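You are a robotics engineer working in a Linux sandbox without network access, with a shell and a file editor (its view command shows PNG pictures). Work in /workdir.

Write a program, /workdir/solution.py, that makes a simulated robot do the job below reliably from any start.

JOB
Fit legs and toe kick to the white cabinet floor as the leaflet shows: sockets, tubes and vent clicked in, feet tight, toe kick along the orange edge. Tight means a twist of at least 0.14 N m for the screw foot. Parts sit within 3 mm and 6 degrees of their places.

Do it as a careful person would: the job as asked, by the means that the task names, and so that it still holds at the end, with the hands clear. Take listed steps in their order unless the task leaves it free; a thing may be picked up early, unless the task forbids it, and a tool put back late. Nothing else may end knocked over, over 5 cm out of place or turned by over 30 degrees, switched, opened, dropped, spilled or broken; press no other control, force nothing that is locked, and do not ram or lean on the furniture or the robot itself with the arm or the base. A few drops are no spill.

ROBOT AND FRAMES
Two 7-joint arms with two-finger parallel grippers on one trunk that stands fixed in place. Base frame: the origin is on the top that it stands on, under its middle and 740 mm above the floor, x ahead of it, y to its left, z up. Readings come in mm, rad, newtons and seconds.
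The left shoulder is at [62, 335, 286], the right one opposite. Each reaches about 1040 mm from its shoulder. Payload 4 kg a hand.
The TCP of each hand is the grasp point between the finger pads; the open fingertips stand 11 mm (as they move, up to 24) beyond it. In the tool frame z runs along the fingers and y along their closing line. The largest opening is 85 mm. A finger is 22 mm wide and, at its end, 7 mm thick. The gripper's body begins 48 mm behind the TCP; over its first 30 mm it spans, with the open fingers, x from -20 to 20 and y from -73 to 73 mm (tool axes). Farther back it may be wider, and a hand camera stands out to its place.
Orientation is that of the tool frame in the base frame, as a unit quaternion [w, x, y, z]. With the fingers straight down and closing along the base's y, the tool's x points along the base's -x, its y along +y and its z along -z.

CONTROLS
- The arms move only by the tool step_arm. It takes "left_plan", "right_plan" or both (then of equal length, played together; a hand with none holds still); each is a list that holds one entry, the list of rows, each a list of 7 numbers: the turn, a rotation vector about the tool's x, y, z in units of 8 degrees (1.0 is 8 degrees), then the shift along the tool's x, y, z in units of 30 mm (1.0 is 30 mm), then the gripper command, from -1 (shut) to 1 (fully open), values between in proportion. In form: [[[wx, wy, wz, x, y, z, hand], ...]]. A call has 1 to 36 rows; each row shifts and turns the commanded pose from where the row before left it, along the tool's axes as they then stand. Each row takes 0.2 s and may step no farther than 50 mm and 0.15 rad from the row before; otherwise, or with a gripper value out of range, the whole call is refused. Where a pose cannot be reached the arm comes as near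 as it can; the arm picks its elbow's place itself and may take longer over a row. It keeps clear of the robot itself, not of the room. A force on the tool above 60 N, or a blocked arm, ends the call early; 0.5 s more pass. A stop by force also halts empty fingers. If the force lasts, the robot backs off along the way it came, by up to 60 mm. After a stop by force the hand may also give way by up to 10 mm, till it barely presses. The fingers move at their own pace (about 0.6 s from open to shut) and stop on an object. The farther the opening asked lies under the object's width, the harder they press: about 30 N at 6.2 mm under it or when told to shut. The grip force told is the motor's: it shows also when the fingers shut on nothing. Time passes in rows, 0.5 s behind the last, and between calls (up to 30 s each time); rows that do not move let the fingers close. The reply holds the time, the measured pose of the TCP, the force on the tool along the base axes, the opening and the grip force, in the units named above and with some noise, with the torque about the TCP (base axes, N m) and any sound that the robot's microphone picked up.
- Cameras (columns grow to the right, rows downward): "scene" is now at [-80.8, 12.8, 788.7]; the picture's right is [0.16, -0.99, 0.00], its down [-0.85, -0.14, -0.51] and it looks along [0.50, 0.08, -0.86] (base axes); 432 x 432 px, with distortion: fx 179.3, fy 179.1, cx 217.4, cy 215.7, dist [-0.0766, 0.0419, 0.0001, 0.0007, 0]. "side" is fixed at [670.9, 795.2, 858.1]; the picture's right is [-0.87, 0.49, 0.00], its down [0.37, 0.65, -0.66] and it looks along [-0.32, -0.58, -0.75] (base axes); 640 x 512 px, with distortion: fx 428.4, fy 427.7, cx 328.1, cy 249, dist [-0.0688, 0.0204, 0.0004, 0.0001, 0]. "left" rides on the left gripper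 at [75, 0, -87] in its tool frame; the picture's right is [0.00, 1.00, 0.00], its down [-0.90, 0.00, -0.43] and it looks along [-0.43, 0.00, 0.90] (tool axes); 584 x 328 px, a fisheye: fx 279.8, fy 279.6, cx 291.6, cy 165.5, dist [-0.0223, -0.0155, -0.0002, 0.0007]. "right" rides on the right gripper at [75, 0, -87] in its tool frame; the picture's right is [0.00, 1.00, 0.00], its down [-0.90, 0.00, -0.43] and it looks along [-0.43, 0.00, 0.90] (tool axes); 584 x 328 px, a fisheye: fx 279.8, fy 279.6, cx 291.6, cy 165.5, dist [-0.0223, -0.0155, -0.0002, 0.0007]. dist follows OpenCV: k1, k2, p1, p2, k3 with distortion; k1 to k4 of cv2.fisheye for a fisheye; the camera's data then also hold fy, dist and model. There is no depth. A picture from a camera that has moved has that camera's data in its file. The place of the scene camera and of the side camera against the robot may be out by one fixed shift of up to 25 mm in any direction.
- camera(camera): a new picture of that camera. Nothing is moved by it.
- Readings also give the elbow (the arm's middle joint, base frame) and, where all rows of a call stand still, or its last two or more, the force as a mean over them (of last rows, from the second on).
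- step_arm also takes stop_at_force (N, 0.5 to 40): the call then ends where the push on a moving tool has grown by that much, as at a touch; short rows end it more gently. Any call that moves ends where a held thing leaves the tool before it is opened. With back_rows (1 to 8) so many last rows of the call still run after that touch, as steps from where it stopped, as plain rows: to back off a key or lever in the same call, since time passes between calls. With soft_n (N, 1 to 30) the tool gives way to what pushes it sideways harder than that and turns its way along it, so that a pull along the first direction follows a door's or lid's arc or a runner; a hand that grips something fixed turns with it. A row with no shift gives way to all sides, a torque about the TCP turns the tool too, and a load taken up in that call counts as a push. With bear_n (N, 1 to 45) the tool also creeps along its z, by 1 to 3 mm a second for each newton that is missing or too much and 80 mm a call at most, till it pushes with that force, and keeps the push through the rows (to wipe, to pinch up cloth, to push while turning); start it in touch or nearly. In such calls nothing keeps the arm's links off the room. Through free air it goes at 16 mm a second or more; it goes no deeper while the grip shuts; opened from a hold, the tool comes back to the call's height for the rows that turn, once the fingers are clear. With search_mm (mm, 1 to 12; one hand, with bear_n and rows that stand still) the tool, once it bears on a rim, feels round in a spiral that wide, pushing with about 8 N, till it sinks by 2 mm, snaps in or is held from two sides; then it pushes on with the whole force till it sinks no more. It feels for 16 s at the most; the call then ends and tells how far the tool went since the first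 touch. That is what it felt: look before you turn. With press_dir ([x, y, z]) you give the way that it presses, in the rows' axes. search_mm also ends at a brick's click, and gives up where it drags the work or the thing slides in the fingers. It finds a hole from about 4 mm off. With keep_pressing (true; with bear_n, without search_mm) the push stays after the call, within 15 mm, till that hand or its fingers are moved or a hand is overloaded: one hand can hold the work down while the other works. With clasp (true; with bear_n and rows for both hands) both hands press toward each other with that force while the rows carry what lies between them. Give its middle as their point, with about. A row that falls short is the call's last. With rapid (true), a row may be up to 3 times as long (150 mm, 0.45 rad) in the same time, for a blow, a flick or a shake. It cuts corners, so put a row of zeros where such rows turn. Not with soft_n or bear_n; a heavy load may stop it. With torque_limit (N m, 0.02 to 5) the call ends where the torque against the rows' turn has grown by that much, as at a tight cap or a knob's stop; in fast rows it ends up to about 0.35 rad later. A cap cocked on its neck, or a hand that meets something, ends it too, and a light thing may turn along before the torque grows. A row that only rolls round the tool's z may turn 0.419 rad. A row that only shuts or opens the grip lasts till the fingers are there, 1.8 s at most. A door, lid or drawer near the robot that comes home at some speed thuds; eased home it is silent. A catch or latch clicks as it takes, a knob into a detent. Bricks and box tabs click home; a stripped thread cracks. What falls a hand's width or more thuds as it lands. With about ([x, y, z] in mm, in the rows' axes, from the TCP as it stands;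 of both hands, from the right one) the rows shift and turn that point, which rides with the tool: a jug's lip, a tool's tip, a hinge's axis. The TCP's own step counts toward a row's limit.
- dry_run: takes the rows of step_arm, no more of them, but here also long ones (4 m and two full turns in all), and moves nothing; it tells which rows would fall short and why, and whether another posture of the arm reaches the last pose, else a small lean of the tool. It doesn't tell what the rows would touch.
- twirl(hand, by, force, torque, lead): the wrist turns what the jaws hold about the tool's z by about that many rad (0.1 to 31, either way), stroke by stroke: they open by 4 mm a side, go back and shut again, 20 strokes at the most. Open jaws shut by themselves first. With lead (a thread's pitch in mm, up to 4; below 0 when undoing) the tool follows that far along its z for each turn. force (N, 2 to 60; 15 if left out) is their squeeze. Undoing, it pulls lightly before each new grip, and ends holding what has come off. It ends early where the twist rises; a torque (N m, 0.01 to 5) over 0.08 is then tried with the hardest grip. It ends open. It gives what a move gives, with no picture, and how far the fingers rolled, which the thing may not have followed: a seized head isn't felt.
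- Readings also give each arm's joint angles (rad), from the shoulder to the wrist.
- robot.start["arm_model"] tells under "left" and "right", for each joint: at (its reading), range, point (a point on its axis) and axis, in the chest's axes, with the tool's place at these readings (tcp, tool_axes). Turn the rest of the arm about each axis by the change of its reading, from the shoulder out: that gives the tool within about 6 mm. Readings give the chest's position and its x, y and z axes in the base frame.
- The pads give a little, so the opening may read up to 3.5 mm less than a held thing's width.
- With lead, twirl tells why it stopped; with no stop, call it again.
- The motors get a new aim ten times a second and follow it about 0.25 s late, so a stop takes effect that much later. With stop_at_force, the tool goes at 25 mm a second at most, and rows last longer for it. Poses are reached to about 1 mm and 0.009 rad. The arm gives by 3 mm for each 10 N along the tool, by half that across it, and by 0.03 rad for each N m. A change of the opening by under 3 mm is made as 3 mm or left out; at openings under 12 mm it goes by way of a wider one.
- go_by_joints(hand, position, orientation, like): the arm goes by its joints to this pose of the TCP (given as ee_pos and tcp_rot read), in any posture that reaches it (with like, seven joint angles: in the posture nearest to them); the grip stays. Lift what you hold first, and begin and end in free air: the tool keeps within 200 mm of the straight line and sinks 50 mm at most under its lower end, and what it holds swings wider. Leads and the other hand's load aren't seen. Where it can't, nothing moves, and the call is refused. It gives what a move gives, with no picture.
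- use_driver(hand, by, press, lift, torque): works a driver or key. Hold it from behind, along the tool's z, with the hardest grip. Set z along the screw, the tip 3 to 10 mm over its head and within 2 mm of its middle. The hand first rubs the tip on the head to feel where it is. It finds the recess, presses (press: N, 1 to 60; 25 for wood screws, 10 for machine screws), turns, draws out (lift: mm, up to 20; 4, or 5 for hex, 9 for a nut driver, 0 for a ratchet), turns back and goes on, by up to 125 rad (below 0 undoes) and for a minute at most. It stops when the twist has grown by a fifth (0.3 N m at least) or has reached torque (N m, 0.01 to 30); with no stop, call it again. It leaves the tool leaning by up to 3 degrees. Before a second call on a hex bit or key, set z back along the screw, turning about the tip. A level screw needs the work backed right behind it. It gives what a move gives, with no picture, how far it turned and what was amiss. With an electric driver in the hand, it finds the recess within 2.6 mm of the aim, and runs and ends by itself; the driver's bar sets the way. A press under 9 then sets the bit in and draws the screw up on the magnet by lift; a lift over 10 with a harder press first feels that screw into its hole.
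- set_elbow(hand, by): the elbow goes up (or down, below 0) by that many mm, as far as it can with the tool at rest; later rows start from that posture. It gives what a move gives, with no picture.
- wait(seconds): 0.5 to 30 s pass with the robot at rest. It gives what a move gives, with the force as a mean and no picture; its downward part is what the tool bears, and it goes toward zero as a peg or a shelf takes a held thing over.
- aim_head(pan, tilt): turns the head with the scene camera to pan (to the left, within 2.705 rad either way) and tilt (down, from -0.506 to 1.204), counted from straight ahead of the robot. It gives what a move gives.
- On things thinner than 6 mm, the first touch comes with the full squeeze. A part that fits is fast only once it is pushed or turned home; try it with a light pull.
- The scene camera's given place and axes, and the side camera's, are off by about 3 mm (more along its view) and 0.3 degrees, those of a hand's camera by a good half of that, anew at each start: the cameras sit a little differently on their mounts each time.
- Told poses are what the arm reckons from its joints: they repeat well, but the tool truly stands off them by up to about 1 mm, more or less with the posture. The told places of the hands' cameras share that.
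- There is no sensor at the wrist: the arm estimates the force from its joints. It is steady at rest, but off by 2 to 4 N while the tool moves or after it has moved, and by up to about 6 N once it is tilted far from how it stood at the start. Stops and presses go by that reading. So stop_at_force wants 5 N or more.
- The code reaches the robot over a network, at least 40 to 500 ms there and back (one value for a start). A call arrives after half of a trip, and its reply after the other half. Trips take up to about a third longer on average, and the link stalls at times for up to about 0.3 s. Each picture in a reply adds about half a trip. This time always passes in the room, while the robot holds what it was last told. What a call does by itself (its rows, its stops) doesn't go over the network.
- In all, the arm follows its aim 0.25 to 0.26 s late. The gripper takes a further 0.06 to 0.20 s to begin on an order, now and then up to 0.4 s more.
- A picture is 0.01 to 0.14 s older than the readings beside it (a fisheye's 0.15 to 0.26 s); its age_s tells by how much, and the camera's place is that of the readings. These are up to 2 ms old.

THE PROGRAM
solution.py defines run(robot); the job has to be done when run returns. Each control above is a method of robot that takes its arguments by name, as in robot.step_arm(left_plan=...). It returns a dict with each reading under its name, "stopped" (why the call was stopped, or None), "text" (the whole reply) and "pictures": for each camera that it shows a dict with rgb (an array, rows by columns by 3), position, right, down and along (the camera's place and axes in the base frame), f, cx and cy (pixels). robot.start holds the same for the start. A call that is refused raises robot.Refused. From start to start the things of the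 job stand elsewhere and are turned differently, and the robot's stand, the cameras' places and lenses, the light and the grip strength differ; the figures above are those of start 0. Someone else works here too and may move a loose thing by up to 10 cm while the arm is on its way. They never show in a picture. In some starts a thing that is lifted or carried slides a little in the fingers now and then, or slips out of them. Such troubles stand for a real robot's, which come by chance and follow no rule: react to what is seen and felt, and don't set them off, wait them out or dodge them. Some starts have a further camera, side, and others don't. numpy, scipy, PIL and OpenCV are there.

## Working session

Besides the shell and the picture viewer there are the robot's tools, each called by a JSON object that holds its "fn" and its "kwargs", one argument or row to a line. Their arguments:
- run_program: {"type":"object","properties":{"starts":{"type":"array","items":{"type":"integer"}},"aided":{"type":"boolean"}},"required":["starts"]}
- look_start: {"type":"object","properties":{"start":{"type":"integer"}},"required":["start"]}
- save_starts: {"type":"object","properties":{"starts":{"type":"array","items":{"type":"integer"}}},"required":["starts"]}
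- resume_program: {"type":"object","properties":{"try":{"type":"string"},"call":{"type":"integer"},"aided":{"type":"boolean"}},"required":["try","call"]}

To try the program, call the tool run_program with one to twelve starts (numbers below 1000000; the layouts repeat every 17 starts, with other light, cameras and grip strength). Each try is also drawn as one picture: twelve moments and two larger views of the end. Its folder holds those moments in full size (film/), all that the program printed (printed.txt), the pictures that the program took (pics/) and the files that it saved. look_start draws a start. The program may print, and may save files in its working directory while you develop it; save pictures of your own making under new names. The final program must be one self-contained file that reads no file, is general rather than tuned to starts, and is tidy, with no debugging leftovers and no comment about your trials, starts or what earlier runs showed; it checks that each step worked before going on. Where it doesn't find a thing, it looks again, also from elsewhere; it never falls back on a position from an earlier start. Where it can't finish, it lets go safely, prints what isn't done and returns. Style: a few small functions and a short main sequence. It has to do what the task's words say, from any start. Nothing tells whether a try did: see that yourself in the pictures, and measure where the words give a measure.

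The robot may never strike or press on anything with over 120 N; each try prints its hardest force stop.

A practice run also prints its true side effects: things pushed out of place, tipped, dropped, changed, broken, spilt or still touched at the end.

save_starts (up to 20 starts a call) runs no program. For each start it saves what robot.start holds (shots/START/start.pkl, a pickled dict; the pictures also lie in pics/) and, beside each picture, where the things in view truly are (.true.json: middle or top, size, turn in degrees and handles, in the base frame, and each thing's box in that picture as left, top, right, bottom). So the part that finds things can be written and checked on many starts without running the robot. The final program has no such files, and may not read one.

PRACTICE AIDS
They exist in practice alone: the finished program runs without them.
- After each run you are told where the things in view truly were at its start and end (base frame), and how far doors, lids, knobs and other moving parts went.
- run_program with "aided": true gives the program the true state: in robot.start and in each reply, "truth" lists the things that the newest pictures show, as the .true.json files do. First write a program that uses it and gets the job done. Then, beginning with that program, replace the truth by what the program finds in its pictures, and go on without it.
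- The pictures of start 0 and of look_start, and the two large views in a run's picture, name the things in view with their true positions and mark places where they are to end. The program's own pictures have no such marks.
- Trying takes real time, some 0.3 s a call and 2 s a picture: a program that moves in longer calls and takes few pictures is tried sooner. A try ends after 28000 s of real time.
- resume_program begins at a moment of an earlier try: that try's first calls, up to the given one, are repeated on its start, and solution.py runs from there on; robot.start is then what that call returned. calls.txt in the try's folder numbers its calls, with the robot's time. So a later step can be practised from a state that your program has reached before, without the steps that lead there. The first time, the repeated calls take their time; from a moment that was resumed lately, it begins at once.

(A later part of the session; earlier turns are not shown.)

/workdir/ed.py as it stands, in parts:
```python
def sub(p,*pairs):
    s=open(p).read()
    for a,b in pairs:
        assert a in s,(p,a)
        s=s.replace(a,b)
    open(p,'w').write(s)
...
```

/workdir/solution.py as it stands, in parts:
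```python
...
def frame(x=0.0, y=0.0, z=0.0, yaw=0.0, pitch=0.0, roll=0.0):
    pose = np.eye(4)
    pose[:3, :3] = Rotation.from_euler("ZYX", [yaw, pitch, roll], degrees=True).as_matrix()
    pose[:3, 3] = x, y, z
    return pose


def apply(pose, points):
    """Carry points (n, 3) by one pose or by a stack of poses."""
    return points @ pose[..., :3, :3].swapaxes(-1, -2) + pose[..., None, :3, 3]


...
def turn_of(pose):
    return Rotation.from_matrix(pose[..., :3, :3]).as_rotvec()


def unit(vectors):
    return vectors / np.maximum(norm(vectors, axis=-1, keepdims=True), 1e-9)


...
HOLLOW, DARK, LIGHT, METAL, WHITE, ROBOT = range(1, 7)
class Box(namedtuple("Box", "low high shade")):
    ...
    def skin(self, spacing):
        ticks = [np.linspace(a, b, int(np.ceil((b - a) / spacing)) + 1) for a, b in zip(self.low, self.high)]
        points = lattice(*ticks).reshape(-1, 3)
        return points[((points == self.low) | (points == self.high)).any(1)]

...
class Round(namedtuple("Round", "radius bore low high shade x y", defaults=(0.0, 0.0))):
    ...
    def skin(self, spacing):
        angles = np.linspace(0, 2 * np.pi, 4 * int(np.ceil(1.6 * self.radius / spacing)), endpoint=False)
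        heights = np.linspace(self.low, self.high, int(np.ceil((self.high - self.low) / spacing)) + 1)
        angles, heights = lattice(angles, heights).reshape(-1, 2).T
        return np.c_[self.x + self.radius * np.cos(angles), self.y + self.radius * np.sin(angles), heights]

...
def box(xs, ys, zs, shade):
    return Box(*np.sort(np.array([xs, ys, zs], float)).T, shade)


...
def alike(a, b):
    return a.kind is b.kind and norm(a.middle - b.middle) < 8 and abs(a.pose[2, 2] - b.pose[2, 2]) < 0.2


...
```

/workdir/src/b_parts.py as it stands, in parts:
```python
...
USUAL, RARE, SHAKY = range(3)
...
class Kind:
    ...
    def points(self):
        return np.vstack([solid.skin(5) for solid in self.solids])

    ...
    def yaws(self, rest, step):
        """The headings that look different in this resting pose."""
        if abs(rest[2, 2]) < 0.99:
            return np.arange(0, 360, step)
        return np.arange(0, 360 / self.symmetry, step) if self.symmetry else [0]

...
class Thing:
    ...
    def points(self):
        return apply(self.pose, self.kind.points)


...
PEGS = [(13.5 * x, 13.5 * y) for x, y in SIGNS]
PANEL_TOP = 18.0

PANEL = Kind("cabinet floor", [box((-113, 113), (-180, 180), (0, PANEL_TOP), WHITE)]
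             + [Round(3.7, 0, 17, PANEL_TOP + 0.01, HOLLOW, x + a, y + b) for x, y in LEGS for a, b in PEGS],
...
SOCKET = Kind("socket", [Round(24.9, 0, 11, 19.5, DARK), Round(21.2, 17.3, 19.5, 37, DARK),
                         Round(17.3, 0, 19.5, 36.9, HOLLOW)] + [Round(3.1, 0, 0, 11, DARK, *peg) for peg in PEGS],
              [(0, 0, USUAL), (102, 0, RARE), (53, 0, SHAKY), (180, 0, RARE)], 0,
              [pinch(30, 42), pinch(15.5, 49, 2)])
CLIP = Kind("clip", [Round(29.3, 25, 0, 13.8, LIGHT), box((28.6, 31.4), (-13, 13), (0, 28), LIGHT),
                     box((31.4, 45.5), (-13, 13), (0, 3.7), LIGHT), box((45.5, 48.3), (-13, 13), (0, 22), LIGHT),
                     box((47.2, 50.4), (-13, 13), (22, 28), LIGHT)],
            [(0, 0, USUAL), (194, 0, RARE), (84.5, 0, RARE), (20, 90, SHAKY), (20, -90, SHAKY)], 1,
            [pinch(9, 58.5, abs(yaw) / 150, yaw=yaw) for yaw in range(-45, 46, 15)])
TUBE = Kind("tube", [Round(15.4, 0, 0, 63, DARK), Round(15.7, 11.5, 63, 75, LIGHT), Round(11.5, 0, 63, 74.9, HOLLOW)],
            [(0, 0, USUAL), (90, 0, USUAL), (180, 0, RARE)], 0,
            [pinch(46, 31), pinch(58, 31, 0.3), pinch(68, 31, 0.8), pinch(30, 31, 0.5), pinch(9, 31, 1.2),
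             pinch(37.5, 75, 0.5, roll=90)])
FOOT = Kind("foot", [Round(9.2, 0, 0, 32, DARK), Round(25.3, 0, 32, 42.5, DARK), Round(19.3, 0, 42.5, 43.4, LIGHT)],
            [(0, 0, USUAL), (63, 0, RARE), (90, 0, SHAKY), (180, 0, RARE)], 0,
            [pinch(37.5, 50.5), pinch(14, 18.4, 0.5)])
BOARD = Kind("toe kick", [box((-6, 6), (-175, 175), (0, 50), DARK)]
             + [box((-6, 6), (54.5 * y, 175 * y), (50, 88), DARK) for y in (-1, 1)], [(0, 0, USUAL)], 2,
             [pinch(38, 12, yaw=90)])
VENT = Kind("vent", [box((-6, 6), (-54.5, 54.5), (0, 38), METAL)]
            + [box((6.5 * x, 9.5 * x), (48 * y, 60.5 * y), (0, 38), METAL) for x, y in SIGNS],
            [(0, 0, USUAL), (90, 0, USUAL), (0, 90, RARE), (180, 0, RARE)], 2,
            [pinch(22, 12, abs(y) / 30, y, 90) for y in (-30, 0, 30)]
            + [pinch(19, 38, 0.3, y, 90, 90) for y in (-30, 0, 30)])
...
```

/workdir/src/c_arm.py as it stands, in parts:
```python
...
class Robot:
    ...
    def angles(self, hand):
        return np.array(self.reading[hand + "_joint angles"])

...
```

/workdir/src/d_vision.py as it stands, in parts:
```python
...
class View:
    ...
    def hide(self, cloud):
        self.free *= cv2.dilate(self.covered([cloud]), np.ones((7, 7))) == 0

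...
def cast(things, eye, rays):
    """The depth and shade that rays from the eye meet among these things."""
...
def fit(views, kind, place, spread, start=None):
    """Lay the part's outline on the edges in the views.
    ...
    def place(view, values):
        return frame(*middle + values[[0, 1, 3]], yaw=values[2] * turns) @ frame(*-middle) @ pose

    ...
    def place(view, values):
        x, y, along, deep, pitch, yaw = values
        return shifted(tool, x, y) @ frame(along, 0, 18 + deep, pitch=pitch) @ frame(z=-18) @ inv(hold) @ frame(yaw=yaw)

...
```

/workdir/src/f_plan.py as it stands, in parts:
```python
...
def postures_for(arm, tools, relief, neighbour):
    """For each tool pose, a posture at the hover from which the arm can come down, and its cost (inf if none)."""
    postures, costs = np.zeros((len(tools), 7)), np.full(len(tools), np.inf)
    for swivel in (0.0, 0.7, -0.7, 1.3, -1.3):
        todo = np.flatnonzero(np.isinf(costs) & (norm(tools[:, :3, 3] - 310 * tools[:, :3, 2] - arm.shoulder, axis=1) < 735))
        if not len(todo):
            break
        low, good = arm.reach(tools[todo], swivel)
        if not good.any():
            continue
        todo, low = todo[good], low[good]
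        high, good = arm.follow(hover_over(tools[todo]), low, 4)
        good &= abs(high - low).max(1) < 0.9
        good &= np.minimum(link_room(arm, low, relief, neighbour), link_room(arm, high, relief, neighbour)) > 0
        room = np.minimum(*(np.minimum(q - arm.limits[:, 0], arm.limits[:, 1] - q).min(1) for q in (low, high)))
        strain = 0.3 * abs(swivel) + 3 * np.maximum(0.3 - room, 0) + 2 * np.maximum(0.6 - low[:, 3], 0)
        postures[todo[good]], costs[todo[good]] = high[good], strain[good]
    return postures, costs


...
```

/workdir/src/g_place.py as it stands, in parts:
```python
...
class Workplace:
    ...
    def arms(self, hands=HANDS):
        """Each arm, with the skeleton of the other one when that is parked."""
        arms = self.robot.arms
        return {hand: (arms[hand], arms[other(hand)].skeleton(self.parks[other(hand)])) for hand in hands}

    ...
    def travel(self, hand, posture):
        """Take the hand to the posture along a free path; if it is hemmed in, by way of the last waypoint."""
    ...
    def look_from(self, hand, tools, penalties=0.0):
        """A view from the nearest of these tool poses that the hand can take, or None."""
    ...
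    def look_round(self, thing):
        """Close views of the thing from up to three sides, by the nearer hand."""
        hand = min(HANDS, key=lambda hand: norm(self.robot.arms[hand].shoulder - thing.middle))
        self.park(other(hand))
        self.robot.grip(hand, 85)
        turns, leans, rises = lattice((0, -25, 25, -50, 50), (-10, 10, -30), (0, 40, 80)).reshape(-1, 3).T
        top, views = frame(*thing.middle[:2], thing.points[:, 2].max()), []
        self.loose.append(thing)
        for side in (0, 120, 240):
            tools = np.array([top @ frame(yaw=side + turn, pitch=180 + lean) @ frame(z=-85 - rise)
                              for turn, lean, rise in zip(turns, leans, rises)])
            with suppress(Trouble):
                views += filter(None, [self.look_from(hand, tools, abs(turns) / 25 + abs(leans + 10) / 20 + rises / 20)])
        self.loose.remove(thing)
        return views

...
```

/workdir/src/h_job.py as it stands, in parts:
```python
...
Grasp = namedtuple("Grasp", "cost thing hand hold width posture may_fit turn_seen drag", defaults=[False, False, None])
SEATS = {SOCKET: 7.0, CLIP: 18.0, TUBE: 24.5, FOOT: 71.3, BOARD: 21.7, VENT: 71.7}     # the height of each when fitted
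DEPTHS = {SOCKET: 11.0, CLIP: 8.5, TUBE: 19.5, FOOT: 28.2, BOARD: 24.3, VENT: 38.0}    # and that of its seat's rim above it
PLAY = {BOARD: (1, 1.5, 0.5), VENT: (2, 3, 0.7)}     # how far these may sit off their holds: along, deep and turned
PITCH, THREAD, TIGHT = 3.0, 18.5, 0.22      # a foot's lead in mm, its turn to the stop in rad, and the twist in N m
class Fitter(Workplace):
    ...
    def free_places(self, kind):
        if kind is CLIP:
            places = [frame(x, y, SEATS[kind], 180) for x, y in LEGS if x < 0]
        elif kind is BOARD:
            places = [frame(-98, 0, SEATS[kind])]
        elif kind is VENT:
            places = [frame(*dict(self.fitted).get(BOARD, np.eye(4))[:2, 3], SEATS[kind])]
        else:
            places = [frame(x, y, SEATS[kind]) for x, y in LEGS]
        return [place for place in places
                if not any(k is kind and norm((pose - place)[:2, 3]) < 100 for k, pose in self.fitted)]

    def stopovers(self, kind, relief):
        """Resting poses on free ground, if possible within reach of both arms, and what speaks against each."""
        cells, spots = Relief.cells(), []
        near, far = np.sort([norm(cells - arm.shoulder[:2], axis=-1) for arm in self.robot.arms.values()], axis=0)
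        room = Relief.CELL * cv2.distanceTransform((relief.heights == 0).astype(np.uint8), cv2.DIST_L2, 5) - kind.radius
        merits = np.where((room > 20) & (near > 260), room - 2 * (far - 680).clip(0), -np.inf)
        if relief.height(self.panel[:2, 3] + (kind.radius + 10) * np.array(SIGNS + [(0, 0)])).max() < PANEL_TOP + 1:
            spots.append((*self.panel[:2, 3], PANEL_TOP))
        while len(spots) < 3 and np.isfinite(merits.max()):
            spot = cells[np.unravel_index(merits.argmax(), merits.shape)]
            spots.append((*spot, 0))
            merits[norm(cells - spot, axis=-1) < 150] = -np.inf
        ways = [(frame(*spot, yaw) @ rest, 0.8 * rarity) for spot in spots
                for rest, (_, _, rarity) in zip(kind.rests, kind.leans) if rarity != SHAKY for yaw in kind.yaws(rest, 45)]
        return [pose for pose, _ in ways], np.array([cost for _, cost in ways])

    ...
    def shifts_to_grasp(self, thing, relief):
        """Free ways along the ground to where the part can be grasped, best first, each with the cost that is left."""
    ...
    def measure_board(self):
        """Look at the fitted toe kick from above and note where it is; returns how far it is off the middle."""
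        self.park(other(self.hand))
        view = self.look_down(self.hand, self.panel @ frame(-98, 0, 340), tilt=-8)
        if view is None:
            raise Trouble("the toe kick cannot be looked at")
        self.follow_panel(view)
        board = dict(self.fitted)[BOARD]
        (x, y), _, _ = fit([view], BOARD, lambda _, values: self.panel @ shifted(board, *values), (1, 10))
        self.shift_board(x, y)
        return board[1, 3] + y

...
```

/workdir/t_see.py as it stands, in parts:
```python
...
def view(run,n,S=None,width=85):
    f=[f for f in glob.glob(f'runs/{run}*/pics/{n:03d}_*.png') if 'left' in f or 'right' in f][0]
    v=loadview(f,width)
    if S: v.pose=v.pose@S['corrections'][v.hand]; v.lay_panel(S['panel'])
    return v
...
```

```bash
cd /workdir; cat src/d_vision.py
```

```text
# ---------------------------------------------------------------- seeing

MAST = [box((-132, 66), (-34, 34), (70, 108), ROBOT), Round(46, 0, 0, 75, ROBOT)] + [
    box((-40 - 0.235 * z, 20 - 0.235 * z), (-28, 28), (108 + z, 148 + z), ROBOT) for z in range(0, 400, 40)]


LEVELS = {0: (1, 1), HOLLOW: (0.15, 0.15), DARK: (0.15, 0.5), LIGHT: (0.7, 2.0), METAL: (0.25, 0.55), WHITE: (1.5, 2.4)}  # side, top


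def ramp(values, zero, one):
    return np.clip((values - zero) / (one - zero), 0, 1)


def robot_clouds(robot):
    """Clouds of points, each round a convex piece of the robot."""
    clouds = [solid.skin(20) for solid in MAST]
    ball = 56 * unit(box((-1, 1), (-1, 1), (-1, 1), ROBOT).skin(1))
    for hand, arm in robot.arms.items():
        clouds += [apply(robot.pose(hand), cloud) for cloud in finger_clouds(robot.width(hand))]
        clouds.append(Round(50, 0, 0, arm.shoulder[2] + 55, ROBOT, *arm.points[0, :2]).skin(30))
        spine = robot.skeleton(hand)[:-3]
        clouds += [np.vstack([a + ball, b + ball]) for a, b in zip(spine, spine[1:])]
    return clouds


def finger_clouds(width):
    clouds = [solid.skin(8) for solid in finger_solids(width)]
    for i, side in ((2, -1), (5, 1)):
        clouds[i] = np.vstack([clouds[i] - [0, 0, 7], box((-18, 18), (20 * side, 72 * side), (-90, -66), ROBOT).skin(8)])
    return clouds + [box((-36, 36), (-40, 40), (-100, -82), ROBOT).skin(8)]


def told_pose(picture):
    pose = frame(*picture["position"])
    pose[:3, :3] = Rotation.from_matrix(np.transpose([picture["right"], picture["down"], picture["along"]])).as_matrix()
    return pose


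class View:
    """A picture from a hand's fisheye camera."""

    def __init__(self, picture, hand, pose, hidden, panel):
        """hidden: clouds of points, each round a convex piece of the robot."""
        self.picture, self.hand, self.pose, self.hidden = picture, hand, pose, hidden
        self.scene = []     # known things that may hide the one looked for, or stand behind it
        red, green, blue = cv2.split(picture["rgb"].astype(np.float32))
        tint = green - (red + blue) / 2
        table = (tint > 0.12 * green) & (green > np.maximum(blue, 40))
        level, cast = (np.median(green[table]), np.median(tint[table])) if table.sum() > 2000 else (100.0, 20.0)
        self.level, self.tint, self.warmth = green / level, tint / cast, (red - blue) / level
        self.lay_panel(panel)

    @property
    def eye(self):
        return self.pose[:3, 3]

    def project(self, points):
        x, y, z = np.moveaxis((points - self.eye) @ self.pose[:3, :3], -1, 0)
        radius = np.hypot(x, y) + 1e-9
        angle = np.minimum(np.arctan2(radius, z), 1.45)
        scale = angle * np.polyval([*self.picture["dist"][::-1], 1], angle ** 2) / radius
        lens = self.picture
        return np.stack([lens["f"] * x * scale + lens["cx"], lens["fy"] * y * scale + lens["cy"]], -1)

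    def covered(self, clouds):
        mask = np.zeros(self.level.shape, np.uint8)
        for cloud in clouds:
            ahead = cloud[unit(cloud - self.eye) @ self.pose[:3, 2] > 0.15]
            if len(ahead) > 2:
                cv2.fillConvexPoly(mask, cv2.convexHull(np.round(self.project(ahead)).astype(np.int32)), 1)
        return mask

    @cached_property
    def free(self):
        """1 where the picture shows the room, 0 at its rim and where the robot is in the way."""
        rows, columns = np.indices(self.level.shape)
        inside = np.hypot(columns - self.picture["cx"], rows - self.picture["cy"]) < 0.96 * self.picture["f"]
        return (inside & (cv2.dilate(self.covered(self.hidden), np.ones((5, 5))) == 0)).astype(np.float32)

    def hide(self, cloud):
        self.free *= cv2.dilate(self.covered([cloud]), np.ones((7, 7))) == 0

    def close_up(self):
        """The same view for what the hand holds, which only its own fingers can hide."""
        view = copy(self)
        view.hidden = [cloud for cloud in self.hidden if norm(cloud.mean(0) - self.eye) < 150]
        for name in ("free", "classes"):
            vars(view).pop(name, None)
        return view

    def lay_panel(self, panel):
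        """Note where the cabinet floor's top lies in the picture."""
        self.on_panel = self.covered([] if panel is None else [apply(panel, PANEL_FACE)]).astype(np.float32)
        vars(self).pop("classes", None)

    @cached_property
    def classes(self):
        """How far each pixel is ground (table or cabinet floor), dark or light, and whether it counts."""
        ground = ramp(self.tint / np.maximum(self.level, 0.05), 0.35, 0.65) * ramp(self.level, 0.28, 0.45)
        seen = self.on_panel * self.free > 0
        if seen.sum() > 500:
            ground = np.maximum(ground, seen * ramp(self.level / np.percentile(self.level[seen], 70), 0.8, 0.9))
        rest = (1 - ground) * ramp(abs(self.warmth) / np.maximum(self.level, 0.6), 0.3, 0.16)
        light = ramp(self.level, 0.65, 0.95)
        classes = np.dstack([ground, rest * (1 - light), rest * light, np.ones_like(light)])
        return (classes * self.free[..., None]).astype(np.float32)


def sample(image, pixels):
    return cv2.remap(image, pixels.astype(np.float32), None, cv2.INTER_LINEAR)


def cast(things, eye, rays):
    """The depth and shade that rays from the eye meet among these things."""
    depths, shades = np.full(rays.shape[:-1], np.inf), np.zeros(rays.shape[:-1], int)
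    for thing in things:
        sight = thing.middle - eye
        near = sight @ sight - (rays @ sight) ** 2 < (thing.kind.radius + 1) ** 2
        if near.any():
            depth, shade = thing.kind.cast(apply(inv(thing.pose), eye[None])[0], rays[near] @ thing.pose[:3, :3])
            depths[near], shades[near] = np.minimum(depth, depths[near]), np.where(depth < depths[near], shade, shades[near])
    return depths, shades


def expected_level(view, kind, pose, points):
    """How bright the view should be in line with these points of the part's frame; the table is 1."""
    spots = apply(pose, points + np.array([[0, 0, 0], [0.013, 0.007, 0], [0, 0.005, 0.011], [-0.004, 0.012, -0.006]])[:, None])
    rays = unit(spots - view.eye)
    depths, shades = cast([Thing(kind, pose), *view.scene], view.eye, rays)
    hits = rays * np.minimum(depths, 1e4)[..., None]
    normals = np.linalg.svd((hits - hits.mean(0)).swapaxes(0, 1))[2][:, 2]
    upward = ramp(-np.sign((normals * rays[0]).sum(1)) * normals[:, 2], 0.1, 0.9)
    side, top = np.transpose([LEVELS[shade] for shade in shades[0]])
    on_panel = (kind.name != PANEL.name) * sample(view.on_panel, view.project(spots[:1]))[0]
    top = np.minimum(top, 2.4 - 1.1 * on_panel)     # before the cabinet floor even a light part looks dim
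    return np.where(shades[0], side + upward * (top - side), 1 + 1.3 * on_panel)


def unseen(view, thing):
    """The share of the thing's dark faces in whose place the view shows bare ground, and that of it which others hide."""
    across = np.linalg.svd((thing.middle - view.eye)[None])[2][1:]
    points = thing.middle + thing.kind.radius * lattice(*2 * [np.linspace(-1.1, 1.1, 70)]) @ across
    (depths, shades), (others, _) = (cast(things, view.eye, unit(points - view.eye)) for things in ([thing], view.scene))
    ground, _, _, seen = sample(view.classes, view.project(points))[np.isin(shades, (HOLLOW, DARK))].sum(0)
    return ground / (seen + 20), (others < depths)[shades > 0].mean()


def outline(view, kind, pose):
    """Points of the part at which the view should show an edge, ways across it, and the step in brightness."""
    eye = apply(inv(pose), view.eye[None])[0]
    spacing = norm(eye - kind.middle) / 70
    points, ways = (np.vstack(some) for some in zip(*(solid.edges(spacing, eye) for solid in kind.solids)))
    across = unit(np.cross(ways, points - eye))
    before, after = (expected_level(view, kind, pose, points + 0.15 * side * across) for side in (-1, 1))
    shown = (abs(np.log(after / before)) > 0.5) & (sample(view.free, view.project(apply(pose, points))[None])[0] > 0.99)
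    return points[shown], across[shown], (after - before)[shown]


def edge_profiles(view, kind, place, values, offsets):
    """Edge strength across each point of the outline, and how each value moves those points, in pixels."""
    pose = place(view, values)
    points, across, steps = outline(view, kind, pose)
    if not len(points):
        return np.zeros((0, len(offsets))), np.zeros((0, len(values)))
    pixels = view.project(apply(pose, points))
    normals = unit(view.project(apply(pose, points + 0.1 * across)) - pixels)
    moves = [((view.project(apply(place(view, values + 0.01 * step), points)) - pixels) * normals).sum(1) / 0.01
             for step in np.eye(len(values))]
    normals = normals[:, None]
    line, sideways = pixels[:, None] + offsets[:, None] * normals, normals[..., ::-1] * [1, -1]
    rise = sum(way * sample(view.level, line + 0.7 * way * normals + side * sideways)
               for way, side in product((-1, 1), (-1, 0, 1))) / 3
    shiny = kind is VENT        # it may mirror anything
    strength = abs(rise) / 1.2 if shiny else np.maximum(rise * np.sign(steps)[:, None], 0) / (abs(steps)[:, None] + 0.15)
    return strength * (sample(view.free, line) > 0.99), np.transpose(moves)


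def fit(views, kind, place, spread, start=None):
    """Lay the part's outline on the edges in the views.

    place(view, values) gives its pose; spread tells how far from zero each value may well be.
    Returns the values, the share of the outline that lies on edges, and the values' uncertainty.
    """
    spread = np.array(spread, float)
    values = np.zeros(len(spread)) if start is None else np.array(start, float)
    random = np.random.default_rng(0)
    for stage in range(4):
        span = 6 if stage or start is not None else 40
        offsets = np.arange(-span, span + 0.1, 0.5)
        strength, moves = map(np.vstack, zip(*(edge_profiles(view, kind, place, values, offsets) for view in views)))
        if len(moves) < 12:
            return values, 0.0, spread
        change = np.zeros(len(values))
        for scale in (1.0, 0.4, 0.15) if span > 6 else ():
            tries = change + scale * spread * random.normal(size=(1500, len(values))) * (np.arange(1500)[:, None] > 0)
            blurred = cv2.GaussianBlur(strength, (0, 1), 1 + 2 * scale)
            columns = np.clip(np.round(2 * (tries @ moves.T + span)).astype(int), 0, len(offsets) - 1)
            merit = (blurred / (blurred + 0.12))[np.arange(len(moves)), columns].mean(1)
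            change = tries[np.argmax(merit - 0.008 * ((tries / spread) ** 2).sum(1))]
        for window in (2.0, 1.5, 1.2, 1.0, 1.0, 1.0, 1.0, 1.0):
            nearby = np.exp(-0.5 * ((offsets - (moves @ change)[:, None]) / window) ** 2)
            energy = (nearby * strength ** 2).sum(1) + 1e-9
            found = (nearby * strength ** 2) @ offsets / energy
            trust = energy / (energy + 0.012 * nearby.sum(1)) / (1 + ((found - moves @ change) / (0.5 * window)) ** 2)
            stiffness = moves.T @ (trust[:, None] * moves) + np.diag(spread ** -2.0)
            change = np.linalg.solve(stiffness, moves.T @ (trust * found) - values / spread ** 2)
        values = values + change
    return values, float((trust > 0.3).mean()), np.sqrt(np.diag(inv(stiffness)))


def fit_resting(views, thing, spread=(3, 3, 5)):
    """The thing's pose slid and turned on its support to suit the views, and how well it then suits them."""
    middle, pose = thing.middle, thing.pose
    turns = len(thing.kind.yaws(pose, 30)) > 1

    def place(view, values):
        return frame(*middle + values[[0, 1, 3]], yaw=values[2] * turns) @ frame(*-middle) @ pose

    values, share, _ = fit(views, thing.kind, place, [*spread, 3 if thing.kind is BOARD and len(views) > 1 else 1e-3])
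    return place(None, values), share


def fit_leaning(views, thing):
    """The thing's pose shifted and tipped any way to suit the views, and how well it then suits them."""
    middle, pose = frame(*thing.middle), thing.pose
    for spread in ((5, 5, 6, 8, 12, 12), (2, 2, 2, 4, 4, 4)):
        values, share, _ = fit(views, thing.kind, lambda _, values: middle @ frame(*values) @ inv(middle) @ pose, spread)
        pose = middle @ frame(*values) @ inv(middle) @ pose
    return pose, share


def likely_poses(views, guesses):
    """How a part may lie, going by the guesses, as (merit, thing): resting at any heading, or leaning on something."""
    def judged(guess, pose, share):
        thing = Thing(guess.kind, pose, 2, guess.belief)
        bare, hidden = np.mean([unseen(view, thing) for view in views], axis=0)
        return share - bare - 0.4 * hidden, thing

    found = []
    for guess in guesses:
        for yaw in guess.kind.yaws(guess.pose, 30):
            turned = Thing(guess.kind, frame(*guess.middle, yaw) @ frame(*-guess.middle) @ guess.pose)
            found.append(judged(guess, *fit_resting(views, turned, (4, 4, 10))))
    for _, guess in sorted(found, key=lambda entry: -entry[0])[:5]:
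        for spin in (0, 30, 60) if guess.kind is SOCKET and guess.pose[2, 2] < 0.9 else (0,):
            spun = Thing(guess.kind, guess.pose @ frame(yaw=spin))
            pose, share = fit_leaning(views, spun)
            found += [judged(guess, *fit_resting(views, spun)), judged(guess, pose, share - 0.08)]
    return found


def fit_held(view, kind, tool, hold, spread):
    """The tool's pose in the held part's frame as the view shows it, and how well that suits the view.

    spread: for a level shift, a slide along the tool's x and its z, a turn between the pads and one about the part's axis.
    """
    def place(view, values):
        x, y, along, deep, pitch, yaw = values
        return shifted(tool, x, y) @ frame(along, 0, 18 + deep, pitch=pitch) @ frame(z=-18) @ inv(hold) @ frame(yaw=yaw)

    values, share, _ = fit([view], kind, place, [spread[0], *spread])
    return inv(place(None, values)) @ tool, share


def peg_turn(view, tool, hold):
    """By how many degrees a held socket must be turned to have its pegs where the view shows them."""
    pose = tool @ inv(hold)
    eye = apply(inv(pose), view.eye[None])[0]
    points = lattice(np.arange(-40, 40, 0.5), np.arange(-40, 40, 0.5), [0.0])[:, :, 0]
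    pixels = view.project(apply(pose, points))
    shown = np.isinf(Round(25.6, 0, 10.7, 37, DARK).entry(eye, unit(points - eye))) & (sample(view.free, pixels) > 0.99)
    darkness = ramp(sample(view.level, pixels), 0.6, 0.35) * shown
    usual = cv2.blur(darkness, (41, 41)) / (cv2.blur(1.0 * shown, (41, 41)) + 1e-6)
    evidence = darkness * -np.log(np.clip(usual, 0.2, 1)) - (1 - darkness)      # a dark backdrop says nothing
    shown &= abs(norm(points, axis=-1) - 22) < 9

    def merit(turn):
        back = frame(yaw=-turn)
        spot = apply(back, eye[None])[0]
        return evidence[shown][SOCKET.cast(spot, unit(apply(back, points[shown]) - spot))[1] > 0].sum()

    rough = frame(yaw=-max(range(-44, 46, 2), key=merit)) @ hold
    return np.degrees(turn_of(hold @ inv(fit_held(view, SOCKET, tool, rough, (1, 0.2, 0.2, 0.01, 3))[0]))[2])


def chamfer_evidence(view, pose):
    """Above zero if the view shows the vent's lead-in chamfers at its foot, as the pose has them; below if at its top."""
    def place(view, values):
        return pose @ frame(z=19) @ frame(*values) @ frame(z=-19)

    pose = place(None, fit([view], VENT, place, (0.5, 4, 1, 0.7, 0.7, 0.7))[0])
    eye, evidence = apply(inv(pose), view.eye[None])[0], 0.0
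    for (a, b, sign), side, up in product(CHAMFER_LINES, (-1, 1), (-1, 1)):
        points = (np.linspace(a, b, 6) - VENT.middle) * [side, np.sign(eye[1]), up] + VENT.middle
        pixels = view.project(apply(pose, points))
        shown = VENT_CORE.cast(eye, unit(points - eye))[0] > norm(points - eye, axis=1) - 1
        if shown.all() and sample(view.free, pixels[None]).min() > 0.99:
            way = pixels[-1] - pixels[0]
            across = np.arange(-4, 4.1, 0.5)[:, None] * unit(way)[::-1] * [1, -1]
            profile = np.log(sample(view.level, pixels[:, None] + across).mean(0) + 0.15)
            slope = abs(profile[2:] - profile[:-2])
            peak = max((slope[5:-5] - (slope[2:-8] + slope[8:-2]) / 2).max(), 0)
            evidence += up * sign * (peak / (peak + 0.03) - 0.35) * min(norm(way) / 8, 1)
    return evidence


def calibrate(views, panel):
    """The cabinet floor's pose, and for each hand the shift and turn that its camera's pose needs."""
    def correction(hand, values):
        x, y, z, *angles = values[3:].reshape(2, 6)[HANDS.index(hand)]
        return frame(x, y, z, *angles)

    def place(view, values):
        pose = panel @ frame(values[0], values[1], 0, values[2])
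        return pose if view is None else view.pose @ inv(correction(view.hand, values)) @ inv(view.pose) @ pose

    values, _, _ = fit(views, PANEL, place, [3, 3, 1] + 2 * [2, 2, 2, 0.25, 0.25, 0.25], np.zeros(15))
    return place(None, values), {hand: correction(hand, values) for hand in HANDS}
```

```bash
cd /workdir; cat src/e_find.py; cat sm.sh lg.sh; cat src/[a-h]_*.py | awk 'length>120' | wc -l; cat src/[a-h]_*.py | awk 'length>125' | wc -l
```

```text
# ---------------------------------------------------------------- finding things

PIXEL = 3.0
EVIDENCE = {0: (1, -0.6, -1.5), HOLLOW: (-1, 1, -1), DARK: (-1, 1, -1), LIGHT: (-1, -0.3, 1), METAL: (-1, 0.3, 1),
            WHITE: (-1, -1, 1)}   # what ground, dark and light say for a shade; 0 is the margin round a part


def level_points(cells, z):
    return np.concatenate([cells, (z + 0 * cells[..., 0])[..., None]], -1)


@lru_cache(None)
def stencil(kind, rest, yaw):
    """The part as seen from above: for each layer of height, what each cell says for it."""
    pose = frame(yaw=yaw) @ kind.rests[rest]
    reach = np.ceil(abs(apply(pose, kind.points)[:, :2]).max(0) / PIXEL) + 4
    cells = level_points(PIXEL * lattice(*(np.arange(-n, n + 1) for n in reach)), 0)
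    eye = apply(inv(pose), np.array([[0, 0, 1e5]]))[0]
    depth, shades = kind.cast(eye, unit(apply(inv(pose), cells) - eye))
    heights = np.where(shades, 1e5 - depth, -1).astype(np.float32)
    margin = np.where(cv2.dilate(heights, disc(1)) < 0, cv2.dilate(heights, disc(3)), -1)
    heights = np.where(shades, heights, margin)
    shades[shades == HOLLOW] = DARK if kind is not PANEL else WHITE
    weights = np.zeros(shades.shape + (3,), np.float32)
    for shade in np.unique(shades):
        group = (shades == shade) & (heights >= 0)
        weights[group] = np.array(EVIDENCE[shade]) / group.sum() / len(np.unique(shades))
    layers = 8 * np.round(heights / 8)
    return {z: weights * (layers == z)[..., None] for z in np.unique(layers[heights >= 0])}


def best_views(views, thing, count=3):
    """The views that show the thing largest, from above and with the least in the way."""
    def merit(view):
        sight = view.eye - thing.middle
        shown = sample(view.free, view.project(thing.points[::7])[None]).mean()
        return shown ** 2 * sight[2] ** 2 / norm(sight) ** 4
    merits = np.array([merit(view) for view in views])
    return [views[i] for i in np.argsort(-merits)[:count] if merits[i] >= 0.15 * merits.max()]


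def support_under(panel, points):
    """The height of the table or the cabinet floor under the points."""
    if panel is None:
        return np.zeros(points.shape[:-1])
    return PANEL_TOP * (abs((points[..., :2] - panel[:2, 3]) @ panel[:2, :2]) < (113, 180)).all(-1)


class Search:
    """A search for parts in a stretch of the table, in the views laid over each other at several heights."""

    def __init__(self, views, panel, low, high):
        self.views, self.layers = views, {}
        self.cells = lattice(*(np.arange(a, b, PIXEL) for a, b in zip(low, high)))
        self.support = support_under(panel, self.cells)

    def layer(self, z):
        if z not in self.layers:
            points, total = level_points(self.cells, self.support + z), 1e-4
            for view in self.views:
                distance = norm(view.eye - points, axis=-1)
                weight = ((view.eye[2] - points[..., 2]) / distance) ** 6 * (400 / distance) ** 2
                total = total + weight[..., None] * sample(view.classes, view.project(points))
            self.layers[z] = (total[..., :3] / (total[..., 3:] + 0.02)).astype(np.float32)
        return self.layers[z]

    def scores(self, kind, rest, yaw):
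        total = 0
        for z, weights in stencil(kind, rest, yaw).items():
            rows, columns = np.array(weights.shape[:2]) // 2
            layer = cv2.copyMakeBorder(self.layer(z), rows, rows, columns, columns, cv2.BORDER_CONSTANT)
            total = total + cv2.matchTemplate(layer, weights, cv2.TM_CCORR)
        return total

    def find(self, kind, count, barred=False, doubt=0.0):
        """Likely places of the part as (merit, thing), up to count for each resting pose.

        barred: cells to leave out. doubt: what a rare resting pose loses in merit; None leaves those out.
        """
        size, found = np.ptp(kind.points, axis=0).max(), []
        for rest, (_, _, rarity) in enumerate(kind.leans):
            if rarity != USUAL and doubt is None:
                continue
            yaws = kind.yaws(kind.rests[rest], 5 if size > 100 else 15)
            scores = np.array([self.scores(kind, rest, yaw) for yaw in yaws])
            best = np.where(barred, -1, scores.max(0))
            for _ in range(count):
                cell = np.unravel_index(best.argmax(), best.shape)
                if best[cell] < 0.12:
                    break
                pose = frame(*self.cells[cell], self.support[cell], yaws[scores[:, cell[0], cell[1]].argmax()])
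                thing = Thing(kind, pose @ kind.rests[rest], belief=float(rest == 0))
                views = best_views(self.views, thing)
                for spread in ((5, 5, 2) if size > 200 else (3, 3, 7), (1.5, 1.5, 1.5)):
                    thing.pose, share = fit_resting(views, thing, spread)
                found.append((best[cell] + share - (0 if rarity == USUAL else doubt), thing))
                best[norm(self.cells - self.cells[cell], axis=-1) < 28] = -1
        return sorted(found, key=lambda entry: -entry[0])


def footprint(thing, cells, margin):
    """Which cells of an even grid lie under the thing, or within the margin of it."""
    size = cells[1, 0, 0] - cells[0, 0, 0]
    mask = np.zeros(cells.shape[:2], np.uint8)
    corners = np.round((thing.points[:, :2] - cells[0, 0]) / size).astype(np.int32)
    cv2.fillConvexPoly(mask, cv2.convexHull(corners[:, ::-1].copy()), 1)
    return cv2.dilate(mask, disc(margin / size)) > 0


def disc(radius):
    return cv2.getStructuringElement(cv2.MORPH_ELLIPSE, (2 * round(radius) + 1,) * 2)


def overlap(a, b):
    """Whether two things cannot both be where they are thought to be."""
    def depth(one, two):
        points = apply(inv(two.pose) @ one.pose, np.vstack([one.kind.middle, one.kind.points]))
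        return (np.ptp(two.kind.points, axis=0) / 2 - abs(points - two.kind.middle)).min(1).max()
    return norm(a.middle - b.middle) < 220 and max(depth(a, b), depth(b, a)) > 7


def alike(a, b):
    return a.kind is b.kind and norm(a.middle - b.middle) < 8 and abs(a.pose[2, 2] - b.pose[2, 2]) < 0.2


def orange_side_first(views, panel):
    """The cabinet floor's pose, turned so that the orange edge lies toward its -x."""
    def orange(x):
        edge = apply(panel, lattice([x - 2, x, x + 2], np.arange(-70, 71, 10), [9, PANEL_TOP]).reshape(1, -1, 3))
        return sum((sample(view.warmth * view.free, view.project(edge)) > 0.8).sum() for view in views)
    return panel if orange(-113) >= orange(113) else panel @ frame(yaw=180)


def bare_cells(views, panel):
    """Which cells of the relief some view shows as bare table or cabinet floor."""
    cells = Relief.cells()
    points = level_points(cells, support_under(panel, cells) + 2)
    bare = np.zeros(Relief.SHAPE, bool)
    for view in views:
        steep = unit(view.eye - points)[..., 2] > 0.6
        bare |= steep & (sample(view.classes[..., 0].copy(), view.project(points)) > 0.6)
    return bare


def table_and_leaflet(bare):
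    """The cells of the table, and those under the leaflet: the one wide thing on it that is not the cabinet floor."""
    def filled(mask):
        count, labels, stats, _ = cv2.connectedComponentsWithStats(mask)
        if count < 2:
            return mask > 0
        largest = cv2.findNonZero((labels == 1 + stats[1:, cv2.CC_STAT_AREA].argmax()).astype(np.uint8))
        return cv2.fillConvexPoly(np.zeros_like(mask), cv2.convexHull(largest), 1) > 0

    table = filled(cv2.morphologyEx(bare.astype(np.uint8), cv2.MORPH_OPEN, disc(3)))
    hidden = (table & ~bare).astype(np.uint8)
    return table, filled(cv2.morphologyEx(hidden, cv2.MORPH_OPEN, np.ones((45, 130), np.uint8)))

#!/bin/bash
# sm.sh RUN : troubles and seatings
for d in /workdir/runs/$1*; do echo "== ${d##*/}"; awk '{ if ($1 ~ /^[0-9]+$/) n=$1 } /gap (snap|slip|screw)/{ if ($0 !~ /clicks 0/ || $3!="snap_in") {printf "%s%s ", substr($3,1,2), $4; next} } /TROUBLE|INJECT|INSPECT|BARE|Error|DRAG|measured|PRINT (Not|All)/{ s=$0; sub(/^ *(\. gap|\.|!! TROUBLE)/,"",s); if (s!=last) printf "\n%d:%s\n", n, substr(s,1,190); last=s } /sear=/{printf "[srch %d] ", n} /chamfer_ev/{printf "ev%s ", $3}' $d/log.txt | grep -v '^$'; echo; done
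#!/bin/bash
# lg.sh run from to : compact log
awk -v a=$2 -v b=$3 '{ if ($1 ~ /^[0-9]+$/) n=$1; if (n>=a && n<=b) print }' /workdir/runs/$1*/log.txt | grep -v " cam \| state " | cut -c1-${4:-200}
25
6
```

```bash
cd /workdir; grep -n '.\{121,\}' src/[a-h]_*.py; cat ed.py
```

```text
src/b_parts.py:79:Pinch = namedtuple("Pinch", "pose width cost")      # origin between the pads, y along their closing line; cost of its use
src/b_parts.py:123:CHAMFER_LINES = [((8.2, 60.5, 0.3), (7.1, 60.5, 2.2), 1), ((8.3, 55, 0), (8.3, 60, 0), 1), ((6.5, 55, 3.2), (6.5, 60, 3.2), 1),
src/c_arm.py:216:        self.arm, self.ends, self.relief, self.cloud, self.neighbour = arm, np.array([start, goal]), relief, cloud, neighbour
src/d_vision.py:8:LEVELS = {0: (1, 1), HOLLOW: (0.15, 0.15), DARK: (0.15, 0.5), LIGHT: (0.7, 2.0), METAL: (0.25, 0.55), WHITE: (1.5, 2.4)}  # side, top
src/d_vision.py:30:        clouds[i] = np.vstack([clouds[i] - [0, 0, 7], box((-18, 18), (20 * side, 72 * side), (-90, -66), ROBOT).skin(8)])
src/d_vision.py:122:            depths[near], shades[near] = np.minimum(depth, depths[near]), np.where(depth < depths[near], shade, shades[near])
src/d_vision.py:128:    spots = apply(pose, points + np.array([[0, 0, 0], [0.013, 0.007, 0], [0, 0.005, 0.011], [-0.004, 0.012, -0.006]])[:, None])
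src/d_vision.py:141:    """The share of the thing's dark faces in whose place the view shows bare ground, and that of it which others hide."""
src/d_vision.py:144:    (depths, shades), (others, _) = (cast(things, view.eye, unit(points - view.eye)) for things in ([thing], view.scene))
src/d_vision.py:175:    strength = abs(rise) / 1.2 if shiny else np.maximum(rise * np.sign(steps)[:, None], 0) / (abs(steps)[:, None] + 0.15)
src/d_vision.py:228:        values, share, _ = fit(views, thing.kind, lambda _, values: middle @ frame(*values) @ inv(middle) @ pose, spread)
src/d_vision.py:256:    spread: for a level shift, a slide along the tool's x and its z, a turn between the pads and one about the part's axis.
src/d_vision.py:288:    """Above zero if the view shows the vent's lead-in chamfers at its foot, as the pose has them; below if at its top."""
src/f_plan.py:23:        todo = np.flatnonzero(np.isinf(costs) & (norm(tools[:, :3, 3] - 310 * tools[:, :3, 2] - arm.shoulder, axis=1) < 735))
src/g_place.py:94:        self.travel(hand, postures[np.where(good, abs(postures - robot.angles(hand)).max(1) + penalties, np.inf).argmin()])
src/g_place.py:154:        found = [(merit - loss * sum(alike(thing, doubted) for doubted in self.doubted), thing) for merit, thing in found]
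src/g_place.py:211:                views += filter(None, [self.look_from(hand, tools, abs(turns) / 25 + abs(leans + 10) / 20 + rises / 20)])
src/h_job.py:7:DEPTHS = {SOCKET: 11.0, CLIP: 8.5, TUBE: 19.5, FOOT: 28.2, BOARD: 24.3, VENT: 38.0}    # and that of its seat's rim above it
src/h_job.py:61:                for rest, (_, _, rarity) in zip(kind.rests, kind.leans) if rarity != SHAKY for yaw in kind.yaws(rest, 45)]
src/h_job.py:119:        for (shift, left), (hand, (arm, neighbour)) in product(self.shifts_to_grasp(thing, relief)[:6], self.arms().items()):
src/h_job.py:200:        self.grasp = grasp._replace(hold=grasp.hold @ frame(miss[0, 3], 0, miss[2, 3], pitch=np.degrees(turn_of(miss)[1])))
src/h_job.py:279:        seat = {CLIP: self.slip_on, FOOT: self.screw_in, BOARD: self.slip_on, VENT: self.thread_in}.get(kind, self.snap_in)
src/h_job.py:335:        """Dip one corner of the held vent into the notch and slide it to the notch's side, then level it and push it home."""
src/h_job.py:339:            """The first of these places for the corner at which the vent goes from before to after without meeting the rim."""
src/h_job.py:387:        """Return whether the toe kick is in the middle; if not, slide it there, holding it as it or the vent was last held."""
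def sub(p,*pairs):
    s=open(p).read()
    for a,b in pairs:
        assert a in s,(p,a)
        s=s.replace(a,b)
    open(p,'w').write(s)
def cut(p,a,b,new):
    s=open(p).read(); i=s.index(a); k=s.index(b,i) if b else len(s)
    open(p,'w').write(s[:i]+new+s[k:])
```

```bash
cd /workdir; cp -r src /tmp/src_bak_0345; cat > /tmp/e.py <<'EOF'
import sys; sys.path.insert(0,'/workdir')
from ed import *
sub('src/b_parts.py',
 ('Pinch = namedtuple("Pinch", "pose width cost")      # origin between the pads, y along their closing line; cost of its use',
  'Pinch = namedtuple("Pinch", "pose width cost")      # the pose has its origin between the pads, y along their line'),
 ('''CHAMFER_LINES = [((8.2, 60.5, 0.3), (7.1, 60.5, 2.2), 1), ((8.3, 55, 0), (8.3, 60, 0), 1), ((6.5, 55, 3.2), (6.5, 60, 3.2), 1),
''','''CHAMFER_LINES = [((8.2, 60.5, 0.3), (7.1, 60.5, 2.2), 1), ((8.3, 55, 0), (8.3, 60, 0), 1),
                 ((6.5, 55, 3.2), (6.5, 60, 3.2), 1),
'''),
 ("PANEL_TOP = 18.0\n","PANEL_TOP = 18.0\nBOARD_LINE = -98.5      # the x at which the clips take the toe kick\n"))
sub('src/c_arm.py',
 ('''        self.arm, self.ends, self.relief, self.cloud, self.neighbour = arm, np.array([start, goal]), relief, cloud, neighbour
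''','''        self.arm, self.relief, self.cloud, self.neighbour = arm, relief, cloud, neighbour
        self.ends = np.array([start, goal])
'''))
sub('src/d_vision.py',
 ('''range(0, 400, 40)]


LEVELS = {0: (1, 1), HOLLOW: (0.15, 0.15), DARK: (0.15, 0.5), LIGHT: (0.7, 2.0), METAL: (0.25, 0.55), WHITE: (1.5, 2.4)}  # side, top
''','''range(0, 400, 40)]
# The brightness of a side and of a top in each shade, the table's being 1.
LEVELS = {0: (1, 1), HOLLOW: (0.15, 0.15), DARK: (0.15, 0.5), LIGHT: (0.7, 2.0), METAL: (0.25, 0.55), WHITE: (1.5, 2.4)}
'''),
 ('''        clouds[i] = np.vstack([clouds[i] - [0, 0, 7], box((-18, 18), (20 * side, 72 * side), (-90, -66), ROBOT).skin(8)])
''','''        link = box((-18, 18), (20 * side, 72 * side), (-90, -66), ROBOT)
        clouds[i] = np.vstack([clouds[i] - [0, 0, 7], link.skin(8)])
'''),
 ('''            depths[near], shades[near] = np.minimum(depth, depths[near]), np.where(depth < depths[near], shade, shades[near])
''','''            shades[near] = np.where(depth < depths[near], shade, shades[near])
            depths[near] = np.minimum(depth, depths[near])
'''),
 ('''    spots = apply(pose, points + np.array([[0, 0, 0], [0.013, 0.007, 0], [0, 0.005, 0.011], [-0.004, 0.012, -0.006]])[:, None])
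''','''    probes = np.array([[0, 0, 0], [0.013, 0.007, 0], [0, 0.005, 0.011], [-0.004, 0.012, -0.006]])   # to tell a slope by
    spots = apply(pose, points + probes[:, None])
'''),
 ('''"""The share of the thing's dark faces in whose place the view shows bare ground, and that of it which others hide."""''',
  '''"""The share of the thing's dark faces in whose place the view shows bare ground, and the share others hide."""'''),
 ('''    (depths, shades), (others, _) = (cast(things, view.eye, unit(points - view.eye)) for things in ([thing], view.scene))
''','''    rays = unit(points - view.eye)
    (depths, shades), (others, _) = cast([thing], view.eye, rays), cast(view.scene, view.eye, rays)
'''),
 ('''    shiny = kind is VENT        # it may mirror anything
    strength = abs(rise) / 1.2 if shiny else np.maximum(rise * np.sign(steps)[:, None], 0) / (abs(steps)[:, None] + 0.15)
''','''    if kind is VENT:        # it is shiny and may mirror anything
        strength = abs(rise) / 1.2
    else:
        strength = np.maximum(rise * np.sign(steps)[:, None], 0) / (abs(steps)[:, None] + 0.15)
'''),
 ('''    middle, pose = frame(*thing.middle), thing.pose
    for spread in ((5, 5, 6, 8, 12, 12), (2, 2, 2, 4, 4, 4)):
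        values, share, _ = fit(views, thing.kind, lambda _, values: middle @ frame(*values) @ inv(middle) @ pose, spread)
        pose = middle @ frame(*values) @ inv(middle) @ pose
''','''    def place(view, values):
        return middle @ frame(*values) @ inv(middle) @ pose

    middle, pose = frame(*thing.middle), thing.pose
    for spread in ((5, 5, 6, 8, 12, 12), (2, 2, 2, 4, 4, 4)):
        values, share, _ = fit(views, thing.kind, place, spread)
        pose = place(None, values)
'''),
 ("    spread: for a level shift, a slide along the tool's x and its z, a turn between the pads and one about the part's axis.",
  "    spread: for a level shift, a slide along the tool's x and its z, a turn between the pads and one about its own axis."),
 ('''"""Above zero if the view shows the vent's lead-in chamfers at its foot, as the pose has them; below if at its top."""''',
  '''"""Above zero if the view shows the vent's chamfers at its foot, as the pose has them; below if at its top."""'''))
sub('src/f_plan.py',
 ('''    for swivel in (0.0, 0.7, -0.7, 1.3, -1.3):
        todo = np.flatnonzero(np.isinf(costs) & (norm(tools[:, :3, 3] - 310 * tools[:, :3, 2] - arm.shoulder, axis=1) < 735))
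''','''    wrist_in_reach = norm(tools[:, :3, 3] - 310 * tools[:, :3, 2] - arm.shoulder, axis=1) < 735
    for swivel in (0.0, 0.7, -0.7, 1.3, -1.3):
        todo = np.flatnonzero(np.isinf(costs) & wrist_in_reach)
'''))
sub('src/g_place.py',
 ('''        self.travel(hand, postures[np.where(good, abs(postures - robot.angles(hand)).max(1) + penalties, np.inf).argmin()])
''','''        costs = abs(postures - robot.angles(hand)).max(1) + penalties
        self.travel(hand, postures[np.where(good, costs, np.inf).argmin()])
'''),
 ('''        found = [(merit - loss * sum(alike(thing, doubted) for doubted in self.doubted), thing) for merit, thing in found]
''','''        found = [(merit - loss * sum(alike(thing, doubt) for doubt in self.doubted), thing) for merit, thing in found]
'''),
 ('''            with suppress(Trouble):
                views += filter(None, [self.look_from(hand, tools, abs(turns) / 25 + abs(leans + 10) / 20 + rises / 20)])
''','''            with suppress(Trouble):
                views += filter(None, [self.look_from(hand, tools, penalties)])
'''),
 ('''        top, views = frame(*thing.middle[:2], thing.points[:, 2].max()), []
''','''        penalties = abs(turns) / 25 + abs(leans + 10) / 20 + rises / 20
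        top, views = frame(*thing.middle[:2], thing.points[:, 2].max()), []
'''))
sub('src/h_job.py',
 ('''SEATS = {SOCKET: 7.0, CLIP: 18.0, TUBE: 24.5, FOOT: 71.3, BOARD: 21.7, VENT: 71.7}     # the height of each when fitted
DEPTHS = {SOCKET: 11.0, CLIP: 8.5, TUBE: 19.5, FOOT: 28.2, BOARD: 24.3, VENT: 38.0}    # and that of its seat's rim above it
''','''SEATS = {SOCKET: 7.0, CLIP: 18.0, TUBE: 24.5, FOOT: 71.3, BOARD: 21.7, VENT: 71.7}     # the height of each when fitted
DEPTHS = {SOCKET: 11.0, CLIP: 8.5, TUBE: 19.5, FOOT: 28.2, BOARD: 24.3, VENT: 38.0}    # how deep it then sits
'''),
 ('''        ways = [(frame(*spot, yaw) @ rest, 0.8 * rarity) for spot in spots
                for rest, (_, _, rarity) in zip(kind.rests, kind.leans) if rarity != SHAKY for yaw in kind.yaws(rest, 45)]
''','''        rests = [(rest, rarity) for rest, (_, _, rarity) in zip(kind.rests, kind.leans) if rarity != SHAKY]
        ways = [(frame(*spot, yaw) @ rest, 0.8 * rarity)
                for spot, (rest, rarity) in product(spots, rests) for yaw in kind.yaws(rest, 45)]
'''),
 ('''        for (shift, left), (hand, (arm, neighbour)) in product(self.shifts_to_grasp(thing, relief)[:6], self.arms().items()):
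''','''        shifts = self.shifts_to_grasp(thing, relief)[:6]
        for (shift, left), (hand, (arm, neighbour)) in product(shifts, self.arms().items()):
'''),
 ('''        self.grasp = grasp._replace(hold=grasp.hold @ frame(miss[0, 3], 0, miss[2, 3], pitch=np.degrees(turn_of(miss)[1])))
''','''        hold = grasp.hold @ frame(miss[0, 3], 0, miss[2, 3], pitch=np.degrees(turn_of(miss)[1]))
        self.grasp = grasp._replace(hold=hold)
'''),
 ('''        seat = {CLIP: self.slip_on, FOOT: self.screw_in, BOARD: self.slip_on, VENT: self.thread_in}.get(kind, self.snap_in)
''','''        seat = {SOCKET: self.snap_in, CLIP: self.slip_on, TUBE: self.snap_in, FOOT: self.screw_in,
                BOARD: self.slip_on, VENT: self.thread_in}[kind]
'''),
 ('''"""Dip one corner of the held vent into the notch and slide it to the notch's side, then level it and push it home."""''',
  '''"""Dip a corner of the held vent into the notch, slide it to the notch's side, level it and push it home."""'''),
 ('''"""The first of these places for the corner at which the vent goes from before to after without meeting the rim."""''',
  '''"""The first of these places for the corner at which the vent goes from before to after unhindered."""'''),
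 ('''"""Return whether the toe kick is in the middle; if not, slide it there, holding it as it or the vent was last held."""''',
  '''"""Return whether the toe kick is in the middle; if not, slide it there by the last hold on it or the vent."""'''),
 ("frame(-98, 0, SEATS[kind])","frame(BOARD_LINE, 0, SEATS[kind])"),
 ("frame(-98, 0, 340)","frame(BOARD_LINE, 0, 340)"))
EOF
python3 /tmp/e.py; grep -n '.\{121,\}' src/[a-h]_*.py; cp src/x_plain.py src/x_exp.py; ./mk.sh; wc -l solution.py
```

```text
2007 solution.py
```

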